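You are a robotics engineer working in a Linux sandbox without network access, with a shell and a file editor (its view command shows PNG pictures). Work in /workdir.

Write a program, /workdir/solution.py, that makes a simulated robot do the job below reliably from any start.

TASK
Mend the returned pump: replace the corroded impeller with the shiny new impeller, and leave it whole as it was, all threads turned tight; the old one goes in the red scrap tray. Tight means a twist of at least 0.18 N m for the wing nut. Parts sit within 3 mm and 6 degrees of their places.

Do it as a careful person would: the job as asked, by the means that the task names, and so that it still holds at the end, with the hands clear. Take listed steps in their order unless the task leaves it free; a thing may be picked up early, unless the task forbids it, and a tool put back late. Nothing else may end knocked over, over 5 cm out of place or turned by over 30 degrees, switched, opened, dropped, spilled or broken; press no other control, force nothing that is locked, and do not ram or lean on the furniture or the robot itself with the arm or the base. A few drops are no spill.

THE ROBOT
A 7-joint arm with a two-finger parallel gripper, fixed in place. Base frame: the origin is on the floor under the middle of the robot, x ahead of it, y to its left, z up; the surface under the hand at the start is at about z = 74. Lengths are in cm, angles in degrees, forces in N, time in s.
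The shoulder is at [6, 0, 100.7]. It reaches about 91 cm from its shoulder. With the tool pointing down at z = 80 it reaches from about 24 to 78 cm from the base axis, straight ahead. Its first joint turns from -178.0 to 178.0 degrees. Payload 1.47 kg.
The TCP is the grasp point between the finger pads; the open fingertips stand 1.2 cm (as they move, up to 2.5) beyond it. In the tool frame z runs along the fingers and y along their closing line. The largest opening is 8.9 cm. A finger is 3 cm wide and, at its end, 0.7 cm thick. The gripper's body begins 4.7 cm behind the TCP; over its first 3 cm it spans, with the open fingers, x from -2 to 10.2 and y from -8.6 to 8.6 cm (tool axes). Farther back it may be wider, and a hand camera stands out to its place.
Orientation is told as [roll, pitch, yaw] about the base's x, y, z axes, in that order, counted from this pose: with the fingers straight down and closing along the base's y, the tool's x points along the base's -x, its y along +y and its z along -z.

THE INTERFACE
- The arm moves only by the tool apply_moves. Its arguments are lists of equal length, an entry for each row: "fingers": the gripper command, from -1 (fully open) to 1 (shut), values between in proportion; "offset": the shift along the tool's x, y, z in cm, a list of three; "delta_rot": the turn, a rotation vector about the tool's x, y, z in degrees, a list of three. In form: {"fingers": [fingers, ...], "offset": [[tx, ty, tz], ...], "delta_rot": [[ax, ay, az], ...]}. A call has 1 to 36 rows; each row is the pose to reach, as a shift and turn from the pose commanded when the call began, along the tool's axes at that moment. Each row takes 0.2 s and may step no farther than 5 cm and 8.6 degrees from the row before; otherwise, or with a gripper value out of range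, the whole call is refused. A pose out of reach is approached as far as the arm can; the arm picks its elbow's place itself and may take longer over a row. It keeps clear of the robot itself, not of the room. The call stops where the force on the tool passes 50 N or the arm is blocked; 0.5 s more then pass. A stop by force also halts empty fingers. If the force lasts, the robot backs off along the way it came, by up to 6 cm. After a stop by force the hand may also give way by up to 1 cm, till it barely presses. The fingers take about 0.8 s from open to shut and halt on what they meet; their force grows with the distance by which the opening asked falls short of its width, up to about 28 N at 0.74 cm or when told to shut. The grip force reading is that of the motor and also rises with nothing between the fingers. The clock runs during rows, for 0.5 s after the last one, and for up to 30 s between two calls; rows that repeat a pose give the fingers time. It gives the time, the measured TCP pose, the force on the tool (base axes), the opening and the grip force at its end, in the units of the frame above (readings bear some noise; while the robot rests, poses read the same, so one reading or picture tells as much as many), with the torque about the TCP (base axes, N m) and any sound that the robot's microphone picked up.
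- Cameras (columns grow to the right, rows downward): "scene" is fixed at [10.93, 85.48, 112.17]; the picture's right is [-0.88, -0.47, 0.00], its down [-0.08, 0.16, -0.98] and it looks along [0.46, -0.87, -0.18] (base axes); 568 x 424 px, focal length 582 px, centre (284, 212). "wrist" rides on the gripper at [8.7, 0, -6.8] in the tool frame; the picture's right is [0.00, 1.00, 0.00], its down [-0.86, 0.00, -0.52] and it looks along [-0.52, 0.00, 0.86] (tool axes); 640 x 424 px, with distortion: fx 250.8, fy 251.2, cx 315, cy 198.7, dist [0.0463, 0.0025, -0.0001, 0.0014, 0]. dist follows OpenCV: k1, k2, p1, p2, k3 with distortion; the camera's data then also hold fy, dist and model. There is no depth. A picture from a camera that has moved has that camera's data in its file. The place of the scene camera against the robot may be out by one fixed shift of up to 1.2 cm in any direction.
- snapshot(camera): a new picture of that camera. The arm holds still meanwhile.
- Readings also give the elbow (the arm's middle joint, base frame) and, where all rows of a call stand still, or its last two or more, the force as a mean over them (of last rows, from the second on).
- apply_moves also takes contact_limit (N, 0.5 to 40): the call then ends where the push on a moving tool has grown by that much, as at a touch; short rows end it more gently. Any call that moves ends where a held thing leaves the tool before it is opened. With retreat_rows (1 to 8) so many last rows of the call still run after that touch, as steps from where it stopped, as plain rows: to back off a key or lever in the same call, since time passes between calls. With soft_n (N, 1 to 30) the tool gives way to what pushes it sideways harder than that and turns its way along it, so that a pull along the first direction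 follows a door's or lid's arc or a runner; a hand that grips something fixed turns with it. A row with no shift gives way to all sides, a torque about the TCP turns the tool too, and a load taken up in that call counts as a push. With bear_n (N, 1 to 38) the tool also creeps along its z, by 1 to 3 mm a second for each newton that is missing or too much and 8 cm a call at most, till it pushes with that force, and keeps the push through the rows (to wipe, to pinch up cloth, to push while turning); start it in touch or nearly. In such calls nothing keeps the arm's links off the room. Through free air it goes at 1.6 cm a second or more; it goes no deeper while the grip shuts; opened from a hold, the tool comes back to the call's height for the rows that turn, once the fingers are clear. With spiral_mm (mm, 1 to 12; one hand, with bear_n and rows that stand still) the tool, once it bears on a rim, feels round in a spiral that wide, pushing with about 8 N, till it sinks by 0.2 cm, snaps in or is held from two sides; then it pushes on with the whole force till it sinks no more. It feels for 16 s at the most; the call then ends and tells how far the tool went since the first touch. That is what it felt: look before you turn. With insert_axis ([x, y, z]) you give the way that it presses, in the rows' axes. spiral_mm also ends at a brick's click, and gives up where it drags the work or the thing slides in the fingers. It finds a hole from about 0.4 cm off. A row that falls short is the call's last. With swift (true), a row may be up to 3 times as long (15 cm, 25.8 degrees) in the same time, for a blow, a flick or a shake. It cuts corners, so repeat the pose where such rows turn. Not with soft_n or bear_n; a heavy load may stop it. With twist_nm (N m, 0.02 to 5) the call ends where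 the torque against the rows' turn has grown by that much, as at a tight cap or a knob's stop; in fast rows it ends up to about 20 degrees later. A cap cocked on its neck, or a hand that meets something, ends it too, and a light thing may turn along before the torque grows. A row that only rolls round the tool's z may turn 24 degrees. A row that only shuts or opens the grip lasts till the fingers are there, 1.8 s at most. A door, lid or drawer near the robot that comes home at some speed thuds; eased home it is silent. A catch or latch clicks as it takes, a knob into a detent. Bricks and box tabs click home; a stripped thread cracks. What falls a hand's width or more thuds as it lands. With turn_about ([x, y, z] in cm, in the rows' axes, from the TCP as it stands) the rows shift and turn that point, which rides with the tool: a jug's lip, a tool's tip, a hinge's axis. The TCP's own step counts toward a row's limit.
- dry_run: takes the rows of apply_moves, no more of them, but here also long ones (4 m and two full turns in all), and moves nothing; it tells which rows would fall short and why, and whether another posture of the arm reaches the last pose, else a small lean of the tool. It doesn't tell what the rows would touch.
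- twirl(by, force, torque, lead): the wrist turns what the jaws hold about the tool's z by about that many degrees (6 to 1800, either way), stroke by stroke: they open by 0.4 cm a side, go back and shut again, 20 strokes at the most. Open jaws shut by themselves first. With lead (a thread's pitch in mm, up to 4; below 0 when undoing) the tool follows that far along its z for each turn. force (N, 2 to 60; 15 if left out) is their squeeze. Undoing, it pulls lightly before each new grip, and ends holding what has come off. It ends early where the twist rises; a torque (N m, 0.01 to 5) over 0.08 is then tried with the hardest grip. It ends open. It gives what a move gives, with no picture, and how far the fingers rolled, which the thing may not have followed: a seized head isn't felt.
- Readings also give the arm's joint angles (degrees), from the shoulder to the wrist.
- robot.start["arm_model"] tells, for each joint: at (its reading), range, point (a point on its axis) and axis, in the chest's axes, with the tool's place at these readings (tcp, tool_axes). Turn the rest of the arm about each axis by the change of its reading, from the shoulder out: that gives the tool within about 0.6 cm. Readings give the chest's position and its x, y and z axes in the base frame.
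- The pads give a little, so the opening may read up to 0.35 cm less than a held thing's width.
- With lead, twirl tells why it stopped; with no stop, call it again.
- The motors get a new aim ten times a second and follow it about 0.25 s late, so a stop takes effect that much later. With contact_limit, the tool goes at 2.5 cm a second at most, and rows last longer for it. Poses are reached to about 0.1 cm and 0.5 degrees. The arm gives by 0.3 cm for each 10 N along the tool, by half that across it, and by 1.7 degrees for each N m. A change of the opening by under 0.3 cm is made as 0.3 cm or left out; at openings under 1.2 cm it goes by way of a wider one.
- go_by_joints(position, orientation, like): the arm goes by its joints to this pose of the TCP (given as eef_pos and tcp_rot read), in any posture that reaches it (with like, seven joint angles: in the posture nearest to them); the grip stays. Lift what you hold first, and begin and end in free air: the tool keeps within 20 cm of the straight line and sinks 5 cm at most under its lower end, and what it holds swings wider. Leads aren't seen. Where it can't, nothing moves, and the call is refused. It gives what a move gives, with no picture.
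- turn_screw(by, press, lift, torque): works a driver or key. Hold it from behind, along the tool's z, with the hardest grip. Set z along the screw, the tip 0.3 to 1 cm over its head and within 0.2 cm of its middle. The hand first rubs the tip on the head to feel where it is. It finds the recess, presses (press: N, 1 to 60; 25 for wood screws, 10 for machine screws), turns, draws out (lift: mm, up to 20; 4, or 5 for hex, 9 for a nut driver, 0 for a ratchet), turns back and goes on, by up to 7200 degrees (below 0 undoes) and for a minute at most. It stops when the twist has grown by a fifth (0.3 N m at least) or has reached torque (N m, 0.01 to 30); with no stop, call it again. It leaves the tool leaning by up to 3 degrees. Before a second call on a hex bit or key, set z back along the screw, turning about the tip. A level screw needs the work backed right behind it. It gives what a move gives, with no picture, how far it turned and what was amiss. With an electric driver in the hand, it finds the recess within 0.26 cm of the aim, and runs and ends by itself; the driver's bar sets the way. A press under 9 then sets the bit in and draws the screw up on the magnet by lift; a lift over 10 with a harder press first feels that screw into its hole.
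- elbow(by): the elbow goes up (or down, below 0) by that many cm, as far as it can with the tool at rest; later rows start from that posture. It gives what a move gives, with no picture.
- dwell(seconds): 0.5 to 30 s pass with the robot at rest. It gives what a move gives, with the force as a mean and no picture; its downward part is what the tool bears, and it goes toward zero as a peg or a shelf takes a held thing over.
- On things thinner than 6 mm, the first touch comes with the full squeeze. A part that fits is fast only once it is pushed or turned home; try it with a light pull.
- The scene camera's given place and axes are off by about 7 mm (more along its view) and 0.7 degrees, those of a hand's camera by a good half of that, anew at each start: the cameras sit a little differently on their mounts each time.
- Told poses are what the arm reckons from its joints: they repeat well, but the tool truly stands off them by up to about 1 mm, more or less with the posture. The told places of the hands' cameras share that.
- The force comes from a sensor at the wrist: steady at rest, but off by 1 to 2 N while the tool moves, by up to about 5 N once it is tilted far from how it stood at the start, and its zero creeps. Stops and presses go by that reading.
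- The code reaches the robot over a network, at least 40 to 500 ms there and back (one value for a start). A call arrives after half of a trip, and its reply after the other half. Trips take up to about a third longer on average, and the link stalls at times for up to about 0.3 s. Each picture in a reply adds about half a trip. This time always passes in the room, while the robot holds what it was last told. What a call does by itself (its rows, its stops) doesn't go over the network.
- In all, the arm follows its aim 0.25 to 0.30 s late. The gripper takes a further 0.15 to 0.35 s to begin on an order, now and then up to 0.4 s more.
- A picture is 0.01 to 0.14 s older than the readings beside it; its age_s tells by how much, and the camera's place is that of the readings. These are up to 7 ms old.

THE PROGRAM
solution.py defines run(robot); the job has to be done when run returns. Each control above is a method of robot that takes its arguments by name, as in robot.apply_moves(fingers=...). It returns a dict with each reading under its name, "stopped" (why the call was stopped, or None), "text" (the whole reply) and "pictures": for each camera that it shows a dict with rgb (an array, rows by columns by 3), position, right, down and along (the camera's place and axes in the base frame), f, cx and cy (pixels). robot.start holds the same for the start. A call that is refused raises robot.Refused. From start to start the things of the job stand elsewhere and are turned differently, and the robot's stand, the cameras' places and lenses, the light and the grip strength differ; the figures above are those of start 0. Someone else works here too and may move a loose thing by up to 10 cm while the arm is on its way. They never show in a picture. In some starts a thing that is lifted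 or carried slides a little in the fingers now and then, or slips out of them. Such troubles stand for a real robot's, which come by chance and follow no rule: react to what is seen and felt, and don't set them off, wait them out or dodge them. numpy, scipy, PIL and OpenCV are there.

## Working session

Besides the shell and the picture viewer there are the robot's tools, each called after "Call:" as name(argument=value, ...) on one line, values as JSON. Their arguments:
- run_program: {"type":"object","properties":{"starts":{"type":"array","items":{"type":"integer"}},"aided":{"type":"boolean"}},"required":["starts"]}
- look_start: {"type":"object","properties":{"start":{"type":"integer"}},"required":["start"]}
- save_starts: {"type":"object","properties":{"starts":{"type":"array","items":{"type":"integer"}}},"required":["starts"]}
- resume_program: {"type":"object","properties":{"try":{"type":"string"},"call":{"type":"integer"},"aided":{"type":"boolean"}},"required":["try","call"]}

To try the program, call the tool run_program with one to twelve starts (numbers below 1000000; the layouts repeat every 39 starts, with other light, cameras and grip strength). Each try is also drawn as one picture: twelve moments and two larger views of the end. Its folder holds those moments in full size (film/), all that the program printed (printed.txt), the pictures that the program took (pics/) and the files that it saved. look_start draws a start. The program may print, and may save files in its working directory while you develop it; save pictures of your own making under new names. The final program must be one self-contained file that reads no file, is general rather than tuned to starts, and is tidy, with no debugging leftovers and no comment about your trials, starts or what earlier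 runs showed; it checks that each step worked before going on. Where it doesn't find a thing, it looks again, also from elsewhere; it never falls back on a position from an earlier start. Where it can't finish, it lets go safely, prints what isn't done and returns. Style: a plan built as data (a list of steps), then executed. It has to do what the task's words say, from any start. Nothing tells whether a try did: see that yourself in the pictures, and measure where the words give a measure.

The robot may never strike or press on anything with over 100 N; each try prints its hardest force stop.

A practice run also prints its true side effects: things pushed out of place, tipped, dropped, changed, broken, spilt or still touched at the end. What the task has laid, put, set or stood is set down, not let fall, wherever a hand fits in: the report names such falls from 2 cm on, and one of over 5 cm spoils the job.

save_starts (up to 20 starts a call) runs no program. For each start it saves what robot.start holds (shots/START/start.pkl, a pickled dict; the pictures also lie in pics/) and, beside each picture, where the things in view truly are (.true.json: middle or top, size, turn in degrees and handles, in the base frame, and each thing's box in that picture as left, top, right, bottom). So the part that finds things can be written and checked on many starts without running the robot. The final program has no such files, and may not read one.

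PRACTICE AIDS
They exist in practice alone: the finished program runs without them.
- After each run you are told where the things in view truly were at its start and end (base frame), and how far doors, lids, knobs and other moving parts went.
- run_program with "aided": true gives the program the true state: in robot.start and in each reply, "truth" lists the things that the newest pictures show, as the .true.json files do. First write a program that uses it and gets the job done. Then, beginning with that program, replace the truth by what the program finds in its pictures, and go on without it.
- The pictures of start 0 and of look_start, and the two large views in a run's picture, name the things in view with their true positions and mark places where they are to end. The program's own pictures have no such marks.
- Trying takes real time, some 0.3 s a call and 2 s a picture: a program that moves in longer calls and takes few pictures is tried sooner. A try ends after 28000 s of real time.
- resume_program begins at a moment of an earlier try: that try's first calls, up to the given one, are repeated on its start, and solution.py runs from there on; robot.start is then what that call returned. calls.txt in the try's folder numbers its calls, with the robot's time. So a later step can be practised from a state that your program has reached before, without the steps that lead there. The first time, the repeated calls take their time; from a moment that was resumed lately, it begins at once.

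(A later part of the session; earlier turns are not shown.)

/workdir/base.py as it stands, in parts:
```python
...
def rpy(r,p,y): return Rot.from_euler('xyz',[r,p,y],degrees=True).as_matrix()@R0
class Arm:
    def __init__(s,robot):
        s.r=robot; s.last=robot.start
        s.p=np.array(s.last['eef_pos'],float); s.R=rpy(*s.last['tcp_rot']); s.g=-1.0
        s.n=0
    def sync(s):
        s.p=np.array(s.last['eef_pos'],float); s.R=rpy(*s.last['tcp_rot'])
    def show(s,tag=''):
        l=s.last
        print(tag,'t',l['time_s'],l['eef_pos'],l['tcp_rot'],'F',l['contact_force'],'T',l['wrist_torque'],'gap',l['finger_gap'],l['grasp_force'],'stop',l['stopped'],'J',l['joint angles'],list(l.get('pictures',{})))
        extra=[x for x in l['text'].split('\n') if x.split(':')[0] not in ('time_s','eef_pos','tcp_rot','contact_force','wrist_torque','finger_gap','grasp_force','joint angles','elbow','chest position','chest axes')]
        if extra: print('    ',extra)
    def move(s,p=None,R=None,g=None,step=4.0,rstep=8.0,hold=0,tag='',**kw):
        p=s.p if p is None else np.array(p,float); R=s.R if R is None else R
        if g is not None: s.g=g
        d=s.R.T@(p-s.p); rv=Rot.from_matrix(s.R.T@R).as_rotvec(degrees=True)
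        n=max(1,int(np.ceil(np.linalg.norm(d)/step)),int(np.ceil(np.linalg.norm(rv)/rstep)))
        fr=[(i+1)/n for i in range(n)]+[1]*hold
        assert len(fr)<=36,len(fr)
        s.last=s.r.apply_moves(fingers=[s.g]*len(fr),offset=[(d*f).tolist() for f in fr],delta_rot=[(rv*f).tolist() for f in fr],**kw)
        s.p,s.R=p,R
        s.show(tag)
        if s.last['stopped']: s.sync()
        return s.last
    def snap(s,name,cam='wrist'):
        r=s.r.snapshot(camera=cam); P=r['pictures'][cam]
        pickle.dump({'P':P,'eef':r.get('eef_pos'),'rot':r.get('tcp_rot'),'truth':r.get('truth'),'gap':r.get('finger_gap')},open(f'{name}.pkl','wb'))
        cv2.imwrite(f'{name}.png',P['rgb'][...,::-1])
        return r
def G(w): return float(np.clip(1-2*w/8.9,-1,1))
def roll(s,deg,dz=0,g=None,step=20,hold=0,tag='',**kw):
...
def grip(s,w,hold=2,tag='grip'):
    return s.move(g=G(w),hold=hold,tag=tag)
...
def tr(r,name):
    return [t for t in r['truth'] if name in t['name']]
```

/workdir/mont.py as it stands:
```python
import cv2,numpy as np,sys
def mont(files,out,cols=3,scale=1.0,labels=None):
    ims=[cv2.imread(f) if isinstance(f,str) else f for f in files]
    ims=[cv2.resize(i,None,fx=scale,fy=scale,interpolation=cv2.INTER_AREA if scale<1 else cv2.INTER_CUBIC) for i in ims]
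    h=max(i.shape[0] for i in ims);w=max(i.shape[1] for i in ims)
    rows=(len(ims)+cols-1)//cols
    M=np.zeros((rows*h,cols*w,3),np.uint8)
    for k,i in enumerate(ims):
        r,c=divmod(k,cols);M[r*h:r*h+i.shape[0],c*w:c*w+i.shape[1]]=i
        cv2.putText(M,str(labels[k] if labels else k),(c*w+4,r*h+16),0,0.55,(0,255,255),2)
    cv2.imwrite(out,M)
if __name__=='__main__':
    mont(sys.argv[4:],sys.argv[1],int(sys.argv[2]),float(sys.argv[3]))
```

```bash
cd /workdir; R=runs/005_start4; grep -E "touch|dwell|grip" $R/printed.txt | cut -c1-150; grep undo $R/printed.txt | head -3 | cut -c1-150;  grep -A1 touch0.4 $R/printed.txt; python3 mont.py v/a.png 3 1 $R/{f4,f1.3,f0,n0,n1,u1}.png
```

```text
grip t 3.2 [48.0, 5.03, 80.03] [0.0, 0.0, 0.0] F [0.4, 0.0, 0.0] T [-0.01, 0.07, 0.0] gap 8.88 0.0 stop None J [109.6, -37.7, -102.1, 134.6, -51.7, 49
touch8.9 t 9.3 [48.02, 5.04, 75.24] [0.0, 0.0, 0.0] F [0.6, -0.1, 0.9] T [0.0, 0.09, 0.0] gap 8.88 0.1 stop stopped in row 23: the force on the tool c
dwell t 10.4 [48.02, 5.04, 75.24] [0.0, 0.0, 0.0] F [0.5, 0.1, 0.7] T [-0.02, 0.08, 0.0] gap 8.88 0.5 stop None J [117.4, -41.6, -112.7, 134.0, -59.7,
grip t 13.0 [47.98, 4.97, 79.99] [0.0, -0.1, 0.0] F [0.0, 0.1, 0.2] T [-0.02, 0.01, 0.0] gap 7.01 0.1 stop None J [109.4, -38.3, -101.9, 134.6, -52.3,
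touch7 t 17.9 [48.01, 4.98, 75.89] [0.0, 0.0, 0.0] F [-0.3, 0.1, 0.9] T [-0.03, 0.0, 0.01] gap 7.01 0.1 stop stopped in row 16: the force on the tool 
dwell t 18.9 [48.01, 4.99, 75.89] [0.0, -0.1, 0.0] F [0.2, 0.0, 0.6] T [-0.01, 0.03, 0.01] gap 7.01 0.0 stop None J [116.0, -41.4, -111.0, 134.2, -59.
grip t 21.8 [47.97, 5.01, 79.99] [0.0, -0.1, 0.0] F [0.3, -0.2, 0.3] T [0.03, 0.05, 0.0] gap 4.99 0.0 stop None J [109.3, -38.7, -101.7, 134.5, -52.8,
touch5 t 25.9 [48.0, 4.98, 76.32] [0.0, -0.1, 0.0] F [0.1, -0.3, 0.5] T [0.04, 0.03, 0.0] gap 4.99 0.1 stop stopped in row 13: the force on the tool c
dwell t 27.0 [48.0, 4.98, 76.32] [0.0, -0.1, 0.0] F [0.2, 0.1, 0.6] T [0.0, 0.03, 0.0] gap 4.99 0.4 stop None J [115.2, -41.4, -109.9, 134.2, -58.7, 4
grip t 29.9 [47.94, 4.99, 79.95] [0.0, -0.1, 0.0] F [0.0, -0.1, 0.1] T [0.01, 0.0, 0.0] gap 4.0 0.0 stop None J [109.2, -39.0, -101.6, 134.6, -53.1, 5
touch4 t 33.8 [48.05, 5.03, 76.43] [0.0, 0.2, 0.0] F [0.1, -0.2, 0.2] T [0.02, 0.04, 0.01] gap 4.0 0.0 stop stopped in row 11: the force on the tool c
dwell t 34.9 [48.0, 4.96, 76.46] [0.0, 0.2, 0.0] F [0.0, -0.4, 0.3] T [0.06, 0.01, 0.0] gap 4.0 0.1 stop None J [114.9, -41.7, -109.5, 134.1, -58.5, 4
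grip t 37.3 [47.9, 4.97, 80.02] [0.0, -0.2, 0.1] F [0.3, -0.2, 0.4] T [0.02, 0.04, 0.0] gap 3.01 0.2 stop None J [108.8, -39.2, -101.2, 134.7, -53.4, 
touch3 t 41.0 [47.92, 4.94, 76.52] [0.0, -0.2, 0.1] F [0.5, -0.3, 0.6] T [0.03, 0.06, 0.0] gap 3.01 0.0 stop stopped in row 10: the force on the tool 
dwell t 42.0 [47.91, 4.95, 76.53] [0.0, -0.2, 0.1] F [0.3, -0.1, 0.6] T [0.03, 0.05, 0.0] gap 3.01 0.0 stop None J [114.3, -41.6, -109.0, 134.5, -59.0
grip t 44.5 [48.04, 5.03, 80.02] [0.2, 0.2, 0.1] F [0.5, -0.4, 0.2] T [0.06, 0.08, 0.0] gap 2.0 0.0 stop None J [109.1, -39.9, -101.4, 134.1, -53.3, 5
touch2 t 48.2 [48.02, 5.0, 76.55] [0.2, 0.2, 0.1] F [0.2, -0.2, 0.7] T [0.02, 0.06, 0.0] gap 2.0 0.1 stop stopped in row 10: the force on the tool cha
dwell t 49.3 [48.03, 5.01, 76.55] [0.2, 0.2, 0.1] F [0.5, -0.1, 0.6] T [0.0, 0.08, 0.0] gap 2.0 0.0 stop None J [114.4, -42.2, -108.9, 134.0, -58.7, 4
grip t 51.8 [47.94, 5.06, 79.97] [-0.4, 0.0, -0.1] F [0.3, -0.1, 0.1] T [0.01, 0.05, 0.0] gap 1.28 0.0 stop None J [109.4, -39.6, -101.4, 134.3, -53.9
touch1.3 t 55.3 [48.0, 5.06, 76.54] [-0.4, 0.0, -0.1] F [0.5, -0.1, 0.9] T [-0.02, 0.08, 0.0] gap 1.28 0.1 stop stopped in row 10: the force on the to
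dwell t 56.4 [48.0, 5.06, 76.55] [-0.4, 0.0, -0.1] F [0.4, 0.0, 0.5] T [-0.01, 0.06, 0.0] gap 1.28 0.1 stop None J [114.8, -42.0, -108.9, 134.1, -59.2
grip t 58.8 [47.98, 4.95, 79.98] [0.1, -0.1, -0.1] F [0.4, -0.1, 0.2] T [0.02, 0.06, 0.0] gap 0.4 0.1 stop None J [108.7, -40.1, -101.1, 134.5, -54.0,
touch0.4 t 62.4 [48.01, 4.94, 76.49] [0.1, -0.1, -0.1] F [0.3, -0.4, 0.2] T [0.05, 0.02, 0.01] gap 0.4 0.0 stop stopped in row 10: the force on the to
dwell t 63.5 [47.99, 4.95, 76.49] [0.1, -0.1, -0.1] F [0.4, -0.3, 0.2] T [0.04, 0.06, 0.0] gap 0.4 0.1 stop None J [114.1, -42.4, -108.7, 134.2, -59.5
grip t 65.6 [47.95, 5.08, 80.0] [0.1, -0.2, -0.1] F [0.4, 0.1, 0.0] T [-0.02, 0.06, 0.0] gap 0.0 23.0 stop None J [108.7, -40.2, -100.9, 134.5, -54.2,
touch0 t 69.3 [48.01, 5.05, 76.46] [0.1, -0.2, -0.1] F [-0.1, -0.2, 0.5] T [0.01, 0.0, 0.0] gap 0.0 22.5 stop stopped in row 11: the force on the tool
dwell t 70.4 [48.01, 5.05, 76.46] [0.1, -0.2, -0.1] F [0.2, -0.3, 0.3] T [0.04, 0.03, 0.0] gap 0.0 22.5 stop None J [114.3, -42.7, -108.7, 134.2, -59.
grip t 74.2 [48.02, 5.01, 89.95] [-0.2, 0.1, -0.1] F [0.2, -0.1, 0.5] T [0.02, 0.04, -0.01] gap 2.21 0.2 stop None J [96.3, -38.5, -80.8, 130.0, -43.0
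grip t 83.0 [56.71, 4.96, 85.05] [0.3, -0.1, 90.1] F [0.1, -0.1, 0.4] T [0.03, 0.03, 0.0] gap 1.41 27.7 stop None J [148.1, -20.5, -140.1, 116.5, -17.
undo t 85.2 [56.73, 4.98, 85.05] [0.3, 0.0, 110.0] F [-1.0, -0.7, 0.8] T [-0.06, -0.03, -0.09] gap 1.41 28.0 stop None J [145.8, -21.3, -137.4, 116.3,
undo t 87.4 [56.73, 4.99, 85.05] [0.3, 0.0, 130.1] F [0.3, -0.2, 0.5] T [0.05, 0.05, 0.0] gap 1.41 28.1 stop None J [143.2, -22.2, -134.5, 116.3, -20.
undo t 89.6 [56.74, 5.0, 85.06] [0.3, 0.1, 149.9] F [0.0, -0.4, 0.4] T [0.04, -0.03, 0.02] gap 1.41 28.0 stop None J [139.2, -24.0, -129.8, 116.2, -24
touch0.4 t 62.4 [48.01, 4.94, 76.49] [0.1, -0.1, -0.1] F [0.3, -0.4, 0.2] T [0.05, 0.02, 0.01] gap 0.4 0.0 stop stopped in row 10: the force on the tool changed by as much as was asked; the commanded pose now lies on the row's line, as far along as the tool got J [114.1, -42.5, -108.7, 134.2, -59.4, 47.8, -131.8] []
     ["joints allow a turn about the tool's z of: [340.0, -50.0]", "stopped in row 10: the force on the tool changed by as much as was asked; the commanded pose now lies on the row's line, as far along as the tool got"]
```

View /workdir/v/a.png

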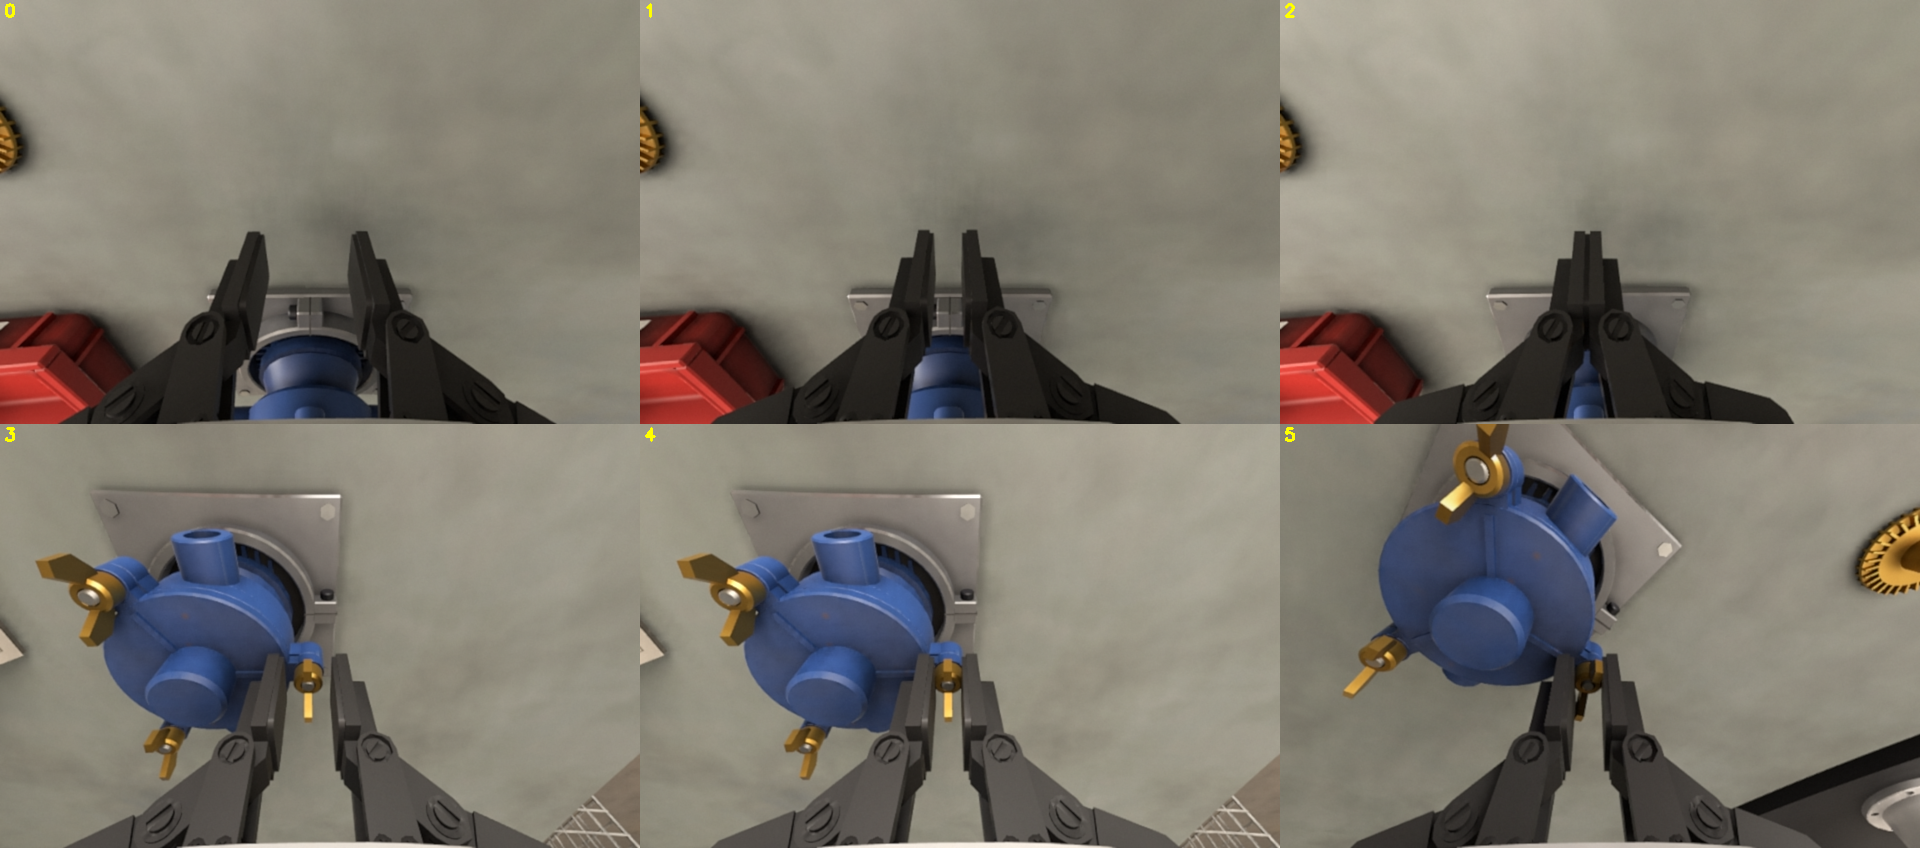

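```bash
cd /workdir; python3 - <<'E'
s=open('base.py').read()
s=s.replace("class Arm:","_log=open('log.txt','w')\ndef print(*a):\n    _log.write(' '.join(str(x) for x in a)+'\\n'); _log.flush()\nclass Arm:")
s=s.replace("""'stop',l['stopped'],'J',l['joint angles'],list(l.get('pictures',{})))""","""'J7',l['joint angles'][6],'STOP '+l['stopped'] if l['stopped'] else '')""")
s=s.replace("""'chest position','chest axes')]""","""'chest position','chest axes',"joints allow a turn about the tool's z of") and not x.startswith('stopped in')]""")
s=s.replace("""        if s.last['stopped']: s.sync()
        return s.last
    def snap""","""        if s.last['stopped']:
            u=p-p0; m=np.array(s.last['eef_pos'])
            s.p=p0+u*np.clip((m-p0)@u/max(u@u,1e-9),0,1)
        return s.last
    def snap""").replace("        d=s.R.T@(p-s.p);","        p0=s.p\n        d=s.R.T@(p-s.p);")
open('base.py','w').write(s)
E
cat > body.py <<'E'
def run(robot):
    a=Arm(robot)
    def nut(tag):
        r=robot.snapshot(camera='wrist'); print(tag,[(t['centre'],t['yaw'],t['tilt'],t['foot_top_z']) for t in tr(r,'nut') if t['centre'][0]<60])
    a.move([56.7,5,90],rpy(0,0,0),g=G(4)); a.roll(270)
    z=85.7
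    a.move([56.7,5,z]); a.snap('n0')
    for i in range(22):
        a.grip(0,hold=0)
        if i==0:
            a.snap('n1')
            for k in range(4): a.roll(-3,hold=2,tag='break')
            a.roll(-168,dz=-0.05,tag='undo',hold=2)
        else: a.roll(-180,dz=-0.05,tag='undo',hold=2)
        z+=0.05
        nut(f'stroke {i}')
        a.move([56.7,5,z+0.15],hold=3,tag='pull')
        nut('  pulled')
        if a.last['contact_force'][2]>-1.5 and i>2:
            a.move([56.7,5,z+0.3],hold=3,tag='pull2')
            if a.last['contact_force'][2]>-1.5: break
        a.move([56.7,5,z]);
        a.grip(4,hold=0); a.roll(180,tag='back')
    a.snap('free0')
    a.move([56.7,5,z+2],hold=2); a.snap('free1'); nut('up')
E
cat base.py body.py > solution.py
```

```text
(no output)
```

Call:
run_program(starts=[4], aided=true)

```text
start 4: the program ran to its end; ended at 191 s after 117 calls; force stops 0; side effects: rw nut is still touched; picture: runs/006_start4/film.png
truly, at the start (base frame, cm): shiny new impeller middle [42.4, -11.7, 75.1], turned -130.0 degrees; impeller cover middle [61.2, 5.0, 82.8], turned -90.0 degrees; wing nut middle [64.7, 0.4, 83.1], turned -90.0 degrees; wing nut middle [64.7, 9.6, 83.1], turned -90.0 degrees; wing nut middle [56.7, 5.0, 83.1], turned -90.0 degrees; scrap top [63.0, -19.0, 74.4], turned -87.0 degrees; red scrap tray middle [63.0, -19.0, 76.0], turned -87.0 degrees
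truly, at the end (base frame, cm): shiny new impeller middle [42.4, -11.7, 75.1], turned -130.0 degrees; impeller cover middle [61.2, 5.0, 82.8], turned -90.0 degrees; wing nut middle [64.7, 0.4, 83.1], turned -90.0 degrees; wing nut middle [64.7, 9.6, 83.1], turned -90.0 degrees; wing nut middle [56.7, 4.9, 85.8], turned 90.0 degrees; scrap top [63.0, -19.0, 74.4], turned -87.0 degrees; red scrap tray middle [63.0, -19.0, 76.0], turned -87.0 degrees; leaflet middle [90.2, -11.0, 87.3], turned -88.0 degrees
```

```bash
cd /workdir; R=runs/006_start4; head -22 $R/log.txt | cut -c1-170; grep -E "stroke|pull " $R/log.txt | cut -c1-150; tail -12 $R/log.txt;  python3 -c "
import cv2,numpy as np
from mont import mont
R='$R/'
def c(f,x,y,w,h,s,flip=False):
    i=cv2.resize(cv2.imread(R+f+'.png')[y:y+h,x:x+w],None,fx=s,fy=s,interpolation=cv2.INTER_CUBIC)
    return i[::-1,::-1].copy() if flip else i
mont([c(f,250,190,120,130,4) for f in ('n0','n1','free0','free1')],'v/a.png',4)
"
```

```text
 t 1.6 [56.67, 5.07, 89.99] [0.0, 0.2, 0.1] F [0.5, 0.3, 0.2] T [-0.04, 0.07, 0.01] gap 4.0 0.1 J7 -145.6 
 t 5.0 [56.73, 5.0, 90.01] [-0.1, -0.1, 89.9] F [0.1, 0.1, 0.0] T [-0.01, 0.02, 0.01] gap 4.0 0.0 J7 103.7 
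 t 6.1 [56.74, 5.04, 85.67] [0.0, -0.1, 90.2] F [0.0, 0.1, 0.5] T [-0.01, 0.0, 0.0] gap 4.0 0.1 J7 106.7 
grip t 7.6 [56.69, 5.03, 85.65] [0.0, -0.1, 90.1] F [-1.2, 0.1, 0.1] T [-0.01, 0.01, -0.03] gap 0.32 25.2 J7 106.7 
     ['mean force: [-0.58, 0.07, 0.33]']
break t 9.8 [56.69, 5.03, 85.66] [0.0, -0.1, 92.9] F [0.6, 0.4, 0.3] T [-0.24, 0.03, -0.12] gap 0.35 25.5 J7 104.2 
     ['mean force: [0.59, 0.35, 0.27]']
break t 11.1 [56.69, 5.03, 85.66] [0.0, -0.1, 95.9] F [0.5, 0.6, 0.2] T [0.01, 0.06, 0.0] gap 0.35 25.7 J7 101.4 
     ['mean force: [0.55, 0.28, 0.16]']
break t 12.3 [56.7, 5.03, 85.66] [0.0, -0.1, 99.1] F [0.5, 0.5, 0.1] T [-0.28, 0.01, -0.07] gap 0.35 25.5 J7 98.4 
     ['mean force: [0.45, 0.08, 0.19]']
break t 13.5 [56.7, 5.03, 85.66] [0.0, -0.1, 101.9] F [0.6, -0.6, 0.2] T [0.24, 0.09, -0.03] gap 0.32 26.0 J7 95.9 
     ['mean force: [0.4, -0.04, 0.07]']
undo t 18.8 [56.69, 5.03, 85.72] [0.0, -0.1, -90.0] F [-0.1, 0.1, -0.3] T [0.04, 0.0, 0.02] gap 0.32 25.5 J7 -55.2 
     ['mean force: [0.17, 0.49, -0.23]']
stroke 0 [([56.7, 5.0, 83.1], 90.0, 0, [82.2, 84.0])]
pull t 20.3 [56.69, 5.03, 85.72] [0.0, -0.1, -90.0] F [1.4, 0.8, -5.8] T [-0.01, 0.02, 0.01] gap 0.32 25.1 J7 -55.2 
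     ['mean force: [1.66, 0.76, -5.11]']
  pulled [([56.7, 5.0, 83.1], 90.0, 0, [82.2, 84.0])]
 t 21.3 [56.7, 5.03, 85.72] [0.0, -0.1, -90.0] F [-0.9, -0.1, -1.2] T [0.01, 0.05, 0.01] gap 0.32 25.8 J7 -55.2 
grip t 23.3 [56.73, 5.03, 85.77] [0.0, -0.1, -90.0] F [0.2, -0.2, 0.3] T [0.04, 0.04, 0.0] gap 4.0 0.1 J7 -55.2 
     ['mean force: [-0.01, -0.04, -0.51]']
stroke 0 [([56.7, 5.0, 83.1], 90.0, 0, [82.2, 84.0])]
pull t 20.3 [56.69, 5.03, 85.72] [0.0, -0.1, -90.0] F [1.4, 0.8, -5.8] T [-0.01, 0.02, 0.01] gap 0.32 25.1 J7 -55.2 
stroke 1 [([56.7, 5.0, 83.2], -90.0, 0, [82.3, 84.1])]
pull t 34.7 [56.69, 5.03, 85.8] [0.0, 0.0, -90.1] F [1.3, 0.4, -5.5] T [0.03, 0.02, 0.01] gap 0.32 25.7 J7 -55.4 
stroke 2 [([56.7, 5.0, 83.2], 90.0, 0, [82.3, 84.1])]
pull t 48.3 [56.68, 5.04, 85.84] [0.0, 0.0, -89.9] F [0.5, 0.4, -2.5] T [0.0, 0.0, 0.01] gap 0.32 25.6 J7 -56.0 
stroke 3 [([56.7, 5.0, 83.3], -90.0, 0, [82.4, 84.2])]
pull t 62.0 [56.69, 5.08, 85.87] [-0.1, -0.1, -89.5] F [-0.3, 2.5, -3.8] T [0.06, 0.01, -0.02] gap 0.32 25.7 J7 -56.2 
stroke 4 [([56.7, 5.0, 83.3], 90.0, 0, [82.4, 84.2])]
pull t 75.7 [56.69, 5.07, 85.96] [0.1, -0.1, -89.9] F [0.4, 0.4, -2.9] T [0.07, 0.05, 0.0] gap 0.32 25.2 J7 -55.9 
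stroke 5 [([56.7, 5.0, 83.4], -90.0, 0, [82.5, 84.3])]
pull t 89.3 [56.69, 5.07, 86.01] [0.2, 0.0, -90.1] F [0.6, 0.2, -2.4] T [0.01, 0.03, 0.01] gap 0.32 25.7 J7 -56.2 
stroke 6 [([56.7, 5.0, 83.4], 90.0, 0, [82.5, 84.3])]
pull t 102.8 [56.69, 5.0, 86.07] [0.1, -0.1, -90.1] F [1.1, 0.8, -2.4] T [-0.19, 0.04, 0.0] gap 0.32 25.7 J7 -56.6 
stroke 7 [([56.7, 5.0, 83.5], -90.0, 0, [82.6, 84.4])]
pull t 116.3 [56.69, 5.07, 86.11] [0.0, 0.2, -89.6] F [-1.3, 2.1, -1.4] T [0.07, 0.03, 0.01] gap 0.32 25.4 J7 -56.9 
stroke 8 [([56.7, 5.0, 83.5], 90.0, 0, [82.6, 84.4])]
pull t 131.6 [56.69, 5.07, 86.11] [0.0, -0.1, -90.0] F [0.8, 0.6, -5.7] T [0.03, 0.01, 0.01] gap 0.32 25.9 J7 -56.8 
stroke 9 [([56.7, 5.0, 83.6], -90.0, 0, [82.7, 84.5])]
pull t 145.4 [56.68, 5.08, 86.2] [0.0, 0.1, -89.8] F [-1.7, 1.8, -1.4] T [0.04, 0.04, 0.0] gap 0.32 25.7 J7 -57.3 
stroke 10 [([56.7, 5.0, 83.6], 90.0, 0, [82.7, 84.5])]
pull t 160.3 [56.7, 5.06, 86.28] [0.0, -0.2, -90.0] F [0.6, -0.1, -2.5] T [0.05, 0.02, 0.02] gap 0.32 25.2 J7 -57.2 
stroke 11 [([56.7, 5.0, 83.7], -90.0, 0, [82.8, 84.6])]
pull t 173.8 [56.7, 5.06, 86.3] [0.2, -0.2, -90.0] F [0.6, 0.1, -2.7] T [-0.01, 0.01, 0.02] gap 0.32 25.6 J7 -55.7 
stroke 12 [([56.7, 5.0, 83.7], 90.0, 0, [82.8, 84.6])]
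pull t 187.5 [56.68, 5.01, 86.51] [0.1, 0.1, -90.1] F [0.4, 0.0, -0.2] T [0.0, 0.07, 0.0] gap 0.32 25.6 J7 -56.3 
     ['mean force: [-0.16, 0.05, 0.52]']
undo t 185.9 [56.69, 5.03, 86.34] [0.1, 0.2, -90.1] F [0.2, 0.1, 0.0] T [-0.01, 0.03, 0.0] gap 0.32 26.2 J7 -56.3 
     ['mean force: [0.13, 0.09, 0.1]']
stroke 12 [([56.7, 5.0, 83.7], 90.0, 0, [82.8, 84.6])]
pull t 187.5 [56.68, 5.01, 86.51] [0.1, 0.1, -90.1] F [0.4, 0.0, -0.2] T [0.0, 0.07, 0.0] gap 0.32 25.6 J7 -56.3 
     ['mean force: [0.23, 0.07, -0.09]']
  pulled [([56.7, 5.0, 83.9], 90.0, 0, [83.0, 84.8])]
pull2 t 189.1 [56.71, 5.01, 86.62] [0.1, 0.2, -90.1] F [0.2, 0.1, -0.1] T [-0.02, 0.04, 0.0] gap 0.32 26.3 J7 -56.4 
     ['mean force: [0.23, 0.12, -0.02]']
 t 190.4 [56.7, 4.96, 88.4] [0.1, 0.1, -90.1] F [0.4, -0.3, 0.2] T [0.06, 0.06, 0.0] gap 0.32 25.4 J7 -57.4 
     ['mean force: [0.18, -0.28, 0.4]']
up [([56.7, 4.9, 85.8], 90.0, 0, [84.9, 86.7])]
```

View /workdir/v/a.png

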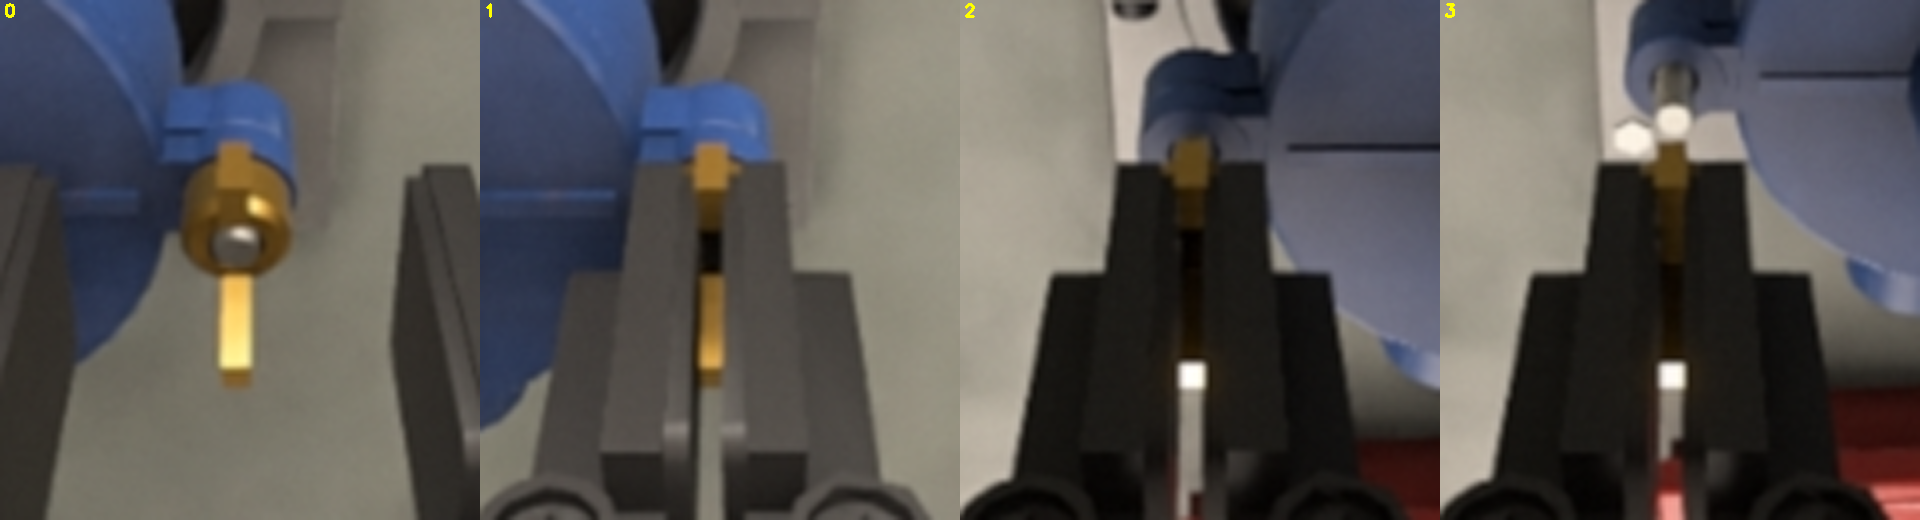

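```bash
cd /workdir; tail -5 runs/006_start4/calls.txt; cat > body.py <<'E'
def run(robot):
    a=Arm(robot); a.g=1; a.p=np.array([56.7,5,88.35]); a.R=rpy(0,0,-90)
    def nut(tag):
        r=robot.snapshot(camera='wrist'); print(tag,[(t['centre'],t['yaw'],t['tilt'],t['foot_top_z']) for t in tr(r,'nut') if t['centre'][0]<60])
    for d in [(0,0),(0.05,0),(0.1,0),(0.15,0),(0.2,0),(0.3,0),(0.5,0),(-0.1,0),(-0.15,0),(-0.2,0),(0,0.1),(0,0.2),(0,-0.1),(0,-0.2),(0,0)]:
        a.move([56.7+d[0],5+d[1],87.0],hold=2,tag='above')
        a.move([56.7+d[0],5+d[1],85.9],step=0.05,contact_limit=3,tag=f'touch {d}')
        nut('   ')
        if d==(0,0): a.snap('on')
        a.move([56.7+d[0],5+d[1],87.0])
    a.move([56.7,5,85.9],step=0.05,contact_limit=3,tag=f'touch')
    z=a.p[2]
    a.roll(180,hold=2,tag='first'); nut('first')
    a.move([56.7,5,z+0.2],hold=3,tag='pull'); nut('pull')
    a.move([56.7,5,z],hold=3,tag='pull');
    for i in range(16):
        a.grip(4,hold=0); z-=0.05; a.move([56.7,5,z]); a.roll(-180,tag='back'); a.grip(0,hold=0)
        r=a.roll(180,step=6,tag='on',twist_nm=0.1); nut(f'stroke {i}')
        if r['stopped']: break
    for k in range(14):
        r=a.roll(2,hold=3,tag='tighten'); nut('')
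        if abs(r['wrist_torque'][2])>0.4: break
E
cat base.py body.py > solution.py
```

```text
113 189.1 s apply_moves
114 189.2 s snapshot
115 190.4 s apply_moves
116 190.6 s snapshot
117 190.7 s snapshot
```

Call:
resume_program(try="006_start4", call=115, aided=true)

```text
start 4: the program ran to its end; ended at 457 s after 162 calls; force stops 0; side effects: rw nut is still touched; picture: runs/007_start4/film.png
truly, at the start (base frame, cm): shiny new impeller middle [42.4, -11.7, 75.1], turned -130.0 degrees; impeller cover middle [61.2, 5.0, 82.8], turned -90.0 degrees; wing nut middle [64.7, 0.4, 83.1], turned -90.0 degrees; wing nut middle [64.7, 9.6, 83.1], turned -90.0 degrees; wing nut middle [56.7, 5.0, 83.1], turned -90.0 degrees; scrap top [63.0, -19.0, 74.4], turned -87.0 degrees; red scrap tray middle [63.0, -19.0, 76.0], turned -87.0 degrees
truly, at the end (base frame, cm): shiny new impeller middle [42.4, -11.7, 75.1], turned -130.0 degrees; impeller cover middle [61.2, 5.0, 82.8], turned -90.0 degrees; wing nut middle [64.7, 0.4, 83.1], turned -90.0 degrees; wing nut middle [64.7, 9.6, 83.1], turned -90.0 degrees; wing nut middle [56.7, 5.0, 83.1], turned 66.0 degrees; scrap top [63.0, -19.0, 74.4], turned -87.0 degrees; red scrap tray middle [63.0, -19.0, 76.0], turned -87.0 degrees; leaflet middle [90.2, -11.0, 87.3], turned -88.0 degrees
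```

```bash
cd /workdir; R=runs/007_start4; grep -vE "^ t|mean force|^grip|^back|^above" $R/log.txt | sed 's/the force on the tool changed.*//' | cut -c1-230
```

```text
touch (0, 0) t 195.2 [56.68, 5.04, 86.31] [0.1, 0.1, -90.1] F [0.2, -0.1, 0.5] T [-0.01, 0.05, 0.0] gap 0.32 25.7 J7 -56.0 STOP stopped in row 15: 
    [([56.7, 5.0, 83.7], 90.0, 0, [82.8, 84.6])]
touch (0.05, 0) t 200.9 [56.74, 4.98, 86.53] [0.1, 0.2, -90.1] F [-0.1, 0.0, 0.3] T [-0.02, 0.02, 0.0] gap 0.32 25.9 J7 -56.1 STOP stopped in row 12: 
    [([56.8, 5.0, 83.9], 90.0, 0, [83.0, 84.8])]
touch (0.1, 0) t 205.7 [56.84, 4.99, 86.62] [0.1, 0.2, -90.1] F [-0.1, 0.3, 0.2] T [-0.05, 0.0, 0.0] gap 0.32 25.4 J7 -56.2 STOP stopped in row 10: 
    [([56.8, 4.9, 84.0], 90.0, 0, [83.1, 84.9])]
touch (0.15, 0) t 211.2 [56.78, 5.0, 86.57] [0.1, 0.2, -90.1] F [0.2, -0.2, 0.3] T [0.01, 0.09, 0.0] gap 0.32 25.6 J7 -56.1 STOP stopped in row 14: 
    [([56.8, 5.0, 83.9], 90.0, 0, [83.0, 84.8])]
touch (0.2, 0) t 216.3 [56.95, 5.02, 86.71] [0.1, 0.1, -90.1] F [0.1, -0.4, 0.5] T [0.02, 0.05, 0.0] gap 0.32 25.5 J7 -56.1 STOP stopped in row 11: 
    [([57.0, 5.0, 84.1], 90.0, 0, [83.2, 85.0])]
touch (0.3, 0) t 220.9 [57.04, 4.96, 86.73] [0.1, 0.2, -90.1] F [0.1, -0.4, 0.5] T [0.04, 0.01, 0.0] gap 0.32 25.2 J7 -56.1 STOP stopped in row 9: 
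    [([57.1, 4.9, 84.1], 90.0, 0, [83.2, 85.0])]
touch (0.5, 0) t 225.4 [57.2, 5.02, 86.74] [0.1, 0.2, -90.1] F [0.4, -0.3, 0.9] T [0.02, 0.06, 0.0] gap 0.32 25.6 J7 -56.0 STOP stopped in row 8: 
    [([57.2, 5.0, 84.1], 90.0, 0, [83.2, 85.0])]
touch (-0.1, 0) t 231.1 [56.69, 5.01, 86.32] [0.2, 0.2, -90.1] F [2.9, 0.0, 0.0] T [0.03, 0.02, 0.0] gap 0.32 25.6 J7 -55.6 STOP stopped in row 14: 
    [([56.7, 5.0, 83.7], 90.0, 0, [82.8, 84.6])]
touch (-0.15, 0) t 237.1 [56.69, 5.01, 86.34] [0.2, 0.1, -90.1] F [0.9, -0.4, 0.6] T [0.03, 0.0, -0.01] gap 0.32 25.2 J7 -55.6 STOP stopped in row 15: 
    [([56.7, 5.0, 83.7], 90.0, 0, [82.8, 84.6])]
touch (-0.2, 0) t 242.6 [56.59, 5.02, 86.6] [0.2, 0.1, -90.1] F [0.7, -0.5, 0.6] T [0.04, -0.04, 0.01] gap 0.32 25.4 J7 -55.7 STOP stopped in row 13: 
    [([56.6, 5.0, 84.0], 90.0, 0, [83.0, 84.9])]
touch (0, 0.1) t 247.7 [56.71, 5.1, 86.55] [0.1, 0.2, -90.1] F [-0.1, -0.5, 0.3] T [0.05, -0.01, 0.0] gap 0.32 25.2 J7 -55.5 STOP stopped in row 12: 
    [([56.7, 5.1, 83.9], 90.0, 0, [83.0, 84.8])]
touch (0, 0.2) t 252.8 [56.68, 5.22, 86.67] [0.1, 0.1, -90.1] F [0.6, -0.6, 0.7] T [0.02, 0.09, 0.01] gap 0.32 25.8 J7 -55.4 STOP stopped in row 11: 
    [([56.7, 5.2, 84.0], 90.0, 0, [83.1, 84.9])]
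touch (0, -0.1) t 258.1 [56.71, 4.95, 86.59] [0.1, 0.2, -90.1] F [0.3, 0.5, 0.4] T [0.0, 0.07, 0.0] gap 0.32 25.8 J7 -55.6 STOP stopped in row 13: 
    [([56.7, 4.9, 83.9], 90.0, 0, [83.0, 84.8])]
touch (0, -0.2) t 263.4 [56.68, 4.87, 86.65] [0.1, 0.2, -90.1] F [0.7, 0.5, 0.7] T [0.04, 0.07, 0.01] gap 0.32 25.4 J7 -55.7 STOP stopped in row 12: 
    [([56.7, 4.9, 84.0], 90.0, 0, [83.1, 84.9])]
touch (0, 0) t 268.9 [56.71, 5.0, 86.35] [0.1, 0.1, -90.1] F [0.3, -0.2, 0.3] T [-0.03, 0.06, 0.0] gap 0.32 25.0 J7 -55.3 STOP stopped in row 14: 
    [([56.7, 5.0, 83.7], 90.0, 0, [82.8, 84.6])]
touch t 273.4 [56.7, 4.99, 86.38] [0.1, 0.1, -90.1] F [0.1, 0.1, 0.6] T [-0.01, 0.0, 0.01] gap 0.32 25.2 J7 -55.3 STOP stopped in row 13: 
first t 276.2 [56.69, 5.04, 86.32] [-0.1, -0.1, 90.2] F [0.7, 0.1, -2.6] T [0.09, 0.03, -0.01] gap 0.32 25.5 J7 107.1 
first [([56.7, 5.0, 83.6], -90.0, 0, [82.7, 84.5])]
pull t 277.8 [56.69, 5.04, 86.33] [-0.1, -0.2, 90.3] F [1.7, -0.1, -7.9] T [0.07, 0.0, -0.01] gap 0.32 25.0 J7 107.1 
pull [([56.7, 5.0, 83.6], -90.0, 0, [82.7, 84.6])]
pull t 279.4 [56.69, 5.04, 86.32] [-0.1, -0.1, 90.3] F [-0.2, -0.4, -3.0] T [0.06, 0.06, -0.01] gap 0.32 25.3 J7 107.1 
on t 293.7 [56.69, 5.08, 86.28] [0.1, 0.1, 90.0] F [1.3, 0.4, -2.1] T [0.01, 0.04, 0.01] gap 0.32 25.1 J7 108.0 
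stroke 0 [([56.7, 5.0, 83.6], 90.0, 0, [82.7, 84.5])]
on t 307.6 [56.69, 5.04, 86.26] [-0.2, 0.0, 89.9] F [0.4, -0.5, 0.3] T [0.05, 0.04, 0.02] gap 0.32 26.1 J7 107.8 
stroke 1 [([56.7, 5.0, 83.5], -90.0, 0, [82.6, 84.4])]
on t 320.7 [56.69, 5.03, 86.23] [-0.2, 0.0, 90.2] F [0.2, -0.6, 0.6] T [0.05, 0.01, 0.02] gap 0.32 25.5 J7 107.6 
stroke 2 [([56.7, 5.0, 83.5], 90.0, 0, [82.6, 84.4])]
on t 335.6 [56.69, 5.06, 86.09] [0.1, 0.0, 90.1] F [1.2, 0.1, -1.8] T [0.06, 0.03, 0.01] gap 0.32 25.5 J7 107.0 
stroke 3 [([56.7, 5.0, 83.4], -90.0, 0, [82.5, 84.3])]
on t 350.4 [56.69, 5.04, 86.07] [-0.1, 0.0, 90.0] F [1.4, -0.1, 0.5] T [0.04, 0.01, 0.02] gap 0.32 25.4 J7 107.3 
stroke 4 [([56.7, 5.0, 83.4], 90.0, 0, [82.5, 84.3])]
on t 364.7 [56.69, 5.08, 86.06] [0.2, 0.1, 89.9] F [-0.4, 0.1, 0.7] T [0.08, 0.05, 0.02] gap 0.32 25.2 J7 108.1 
stroke 5 [([56.7, 5.0, 83.3], -90.0, 0, [82.4, 84.2])]
on t 377.8 [56.69, 5.01, 85.99] [-0.1, 0.0, 90.1] F [0.6, -0.4, 0.5] T [0.06, 0.05, 0.01] gap 0.32 25.5 J7 107.1 
stroke 6 [([56.7, 5.0, 83.3], 90.0, 0, [82.4, 84.2])]
on t 391.9 [56.71, 5.06, 85.98] [0.2, 0.0, 90.1] F [-2.6, 1.0, 1.2] T [0.04, 0.05, 0.03] gap 0.32 25.7 J7 107.5 
stroke 7 [([56.7, 5.0, 83.2], -90.0, 0, [82.3, 84.1])]
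on t 406.1 [56.66, 5.05, 85.9] [-0.1, 0.1, 90.3] F [0.8, 0.0, 0.5] T [0.06, 0.01, 0.0] gap 0.32 25.7 J7 107.0 
stroke 8 [([56.7, 5.0, 83.2], 90.0, 0, [82.3, 84.1])]
on t 420.6 [56.69, 5.08, 85.8] [0.1, 0.0, 90.1] F [1.4, 0.4, -2.0] T [0.06, 0.06, 0.01] gap 0.32 25.9 J7 107.0 
stroke 9 [([56.7, 5.0, 83.1], -90.0, 0, [82.2, 84.0])]
on t 434.8 [56.7, 5.03, 85.78] [-0.1, 0.1, 92.7] F [-0.1, -0.6, 0.4] T [0.34, 0.09, -0.04] gap 0.35 26.0 J7 104.9 STOP stopped in row 30: the torque grew by the amount asked; the commanded pose is now the measured one
stroke 10 [([56.7, 5.0, 83.1], 93.0, 0, [82.2, 84.0])]
tighten t 436.4 [56.7, 5.03, 85.78] [-0.1, 0.1, 90.9] F [0.4, -0.8, 0.5] T [0.24, 0.06, 0.04] gap 0.35 25.4 J7 106.7 
 [([56.7, 5.0, 83.1], 91.0, 0, [82.2, 84.0])]
tighten t 437.9 [56.7, 5.03, 85.78] [-0.1, 0.1, 88.9] F [0.1, -0.3, 0.5] T [0.28, 0.04, 0.14] gap 0.35 25.4 J7 108.5 
 [([56.7, 5.0, 83.1], 89.0, 0, [82.2, 84.0])]
tighten t 439.5 [56.7, 5.03, 85.78] [-0.1, 0.1, 87.1] F [0.6, -0.6, 0.7] T [0.31, 0.07, 0.17] gap 0.35 25.5 J7 110.3 
 [([56.7, 5.0, 83.1], 87.0, 0, [82.2, 84.0])]
tighten t 441.1 [56.7, 5.03, 85.78] [-0.1, 0.1, 85.2] F [0.4, -0.2, 0.7] T [0.17, 0.06, 0.2] gap 0.35 24.8 J7 112.2 
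 [([56.7, 5.0, 83.1], 85.0, 0, [82.2, 84.0])]
tighten t 442.7 [56.7, 5.03, 85.78] [-0.1, 0.1, 83.2] F [0.4, 0.3, 0.5] T [-0.06, 0.07, 0.22] gap 0.35 25.6 J7 114.1 
 [([56.7, 5.0, 83.1], 83.0, 0, [82.2, 84.0])]
tighten t 444.2 [56.7, 5.03, 85.78] [-0.1, 0.1, 81.2] F [0.4, -0.6, 0.7] T [-0.06, 0.07, 0.11] gap 0.35 25.2 J7 116.0 
 [([56.7, 5.0, 83.1], 81.0, 0, [82.2, 84.0])]
tighten t 445.8 [56.7, 5.03, 85.78] [-0.1, 0.1, 79.3] F [0.0, -0.4, 0.8] T [-0.18, 0.07, 0.17] gap 0.35 25.6 J7 117.9 
 [([56.7, 5.0, 83.1], 80.0, 0, [82.2, 84.0])]
tighten t 447.4 [56.7, 5.03, 85.78] [-0.1, 0.1, 77.2] F [0.1, -1.2, 0.8] T [0.07, 0.08, 0.16] gap 0.35 25.4 J7 120.0 
 [([56.7, 5.0, 83.1], 77.0, 0, [82.2, 84.0])]
tighten t 449.0 [56.7, 5.03, 85.78] [-0.1, 0.1, 75.5] F [0.5, -1.0, 0.7] T [0.37, -0.01, 0.25] gap 0.35 24.9 J7 121.6 
 [([56.7, 5.0, 83.1], 76.0, 0, [82.2, 84.0])]
tighten t 450.5 [56.7, 5.03, 85.78] [-0.1, 0.2, 73.2] F [0.2, -0.3, 0.6] T [-0.22, 0.14, 0.26] gap 0.35 25.7 J7 123.9 
 [([56.7, 5.0, 83.1], 74.0, 0, [82.2, 84.0])]
tighten t 452.1 [56.7, 5.03, 85.78] [-0.1, 0.1, 71.3] F [0.7, 0.4, 0.5] T [-0.16, 0.13, 0.33] gap 0.35 25.8 J7 125.7 
 [([56.7, 5.0, 83.1], 72.0, 0, [82.2, 84.0])]
tighten t 453.7 [56.7, 5.03, 85.77] [-0.1, 0.2, 69.3] F [0.3, -0.4, 0.7] T [-0.19, 0.15, 0.3] gap 0.35 25.4 J7 127.6 
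 [([56.7, 5.0, 83.1], 70.0, 0, [82.2, 84.0])]
tighten t 455.3 [56.7, 5.03, 85.77] [-0.1, 0.2, 67.3] F [0.0, -1.6, 0.7] T [0.28, -0.03, 0.28] gap 0.35 25.3 J7 129.6 
 [([56.7, 5.0, 83.1], 68.0, 0, [82.2, 84.0])]
tighten t 456.9 [56.7, 5.03, 85.77] [-0.1, 0.2, 65.6] F [1.0, 0.0, 0.5] T [0.1, 0.01, 0.4] gap 0.35 25.7 J7 131.3 
 [([56.7, 5.0, 83.1], 66.0, 0, [82.2, 84.0])]
```

```bash
cd /workdir; tail -3 runs/007_start4/calls.txt; grep -c . runs/007_start4/calls.txt; cat > body.py <<'E'
def run(robot):
    a=Arm(robot); a.g=1
    def nut(tag):
        r=robot.snapshot(camera='wrist'); print(tag,[(t['centre'],t['yaw'],t['tilt'],t['foot_top_z']) for t in tr(r,'nut') if t['centre'][0]<60])
    def tq():
        T=[robot.dwell(seconds=0.5)['wrist_torque'][2] for i in range(6)]; print('   TQ',np.round(np.mean(T),3),T)
    tq()
    for k in range(14):
        r=a.roll(6,step=2,hold=1,tag='tighten'); tq(); nut('')
E
cat base.py body.py > solution.py
```

```text
275 455.4 s snapshot
276 456.9 s apply_moves
277 456.9 s snapshot
277
```

Call:
resume_program(try="007_start4", call=276, aided=true)

```text
start 4: the program ran to its end; ended at 577 s after 118 calls; force stops 0; side effects: rw nut is still touched; picture: runs/008_start4/film.png
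truly, at the start (base frame, cm): shiny new impeller middle [42.4, -11.7, 75.1], turned -130.0 degrees; impeller cover middle [61.2, 5.0, 82.8], turned -90.0 degrees; wing nut middle [64.7, 0.4, 83.1], turned -90.0 degrees; wing nut middle [64.7, 9.6, 83.1], turned -90.0 degrees; wing nut middle [56.7, 5.0, 83.1], turned -90.0 degrees; scrap top [63.0, -19.0, 74.4], turned -87.0 degrees; red scrap tray middle [63.0, -19.0, 76.0], turned -87.0 degrees
truly, at the end (base frame, cm): shiny new impeller middle [42.4, -11.7, 75.1], turned -130.0 degrees; impeller cover middle [61.2, 5.0, 82.8], turned -90.0 degrees; wing nut middle [64.7, 0.4, 83.1], turned -90.0 degrees; wing nut middle [64.7, 9.6, 83.1], turned -90.0 degrees; wing nut middle [56.7, 5.0, 83.1], turned 4.0 degrees; scrap top [63.0, -19.0, 74.4], turned -87.0 degrees; red scrap tray middle [63.0, -19.0, 76.0], turned -87.0 degrees; leaflet middle [90.2, -11.0, 87.3], turned -88.0 degrees
```

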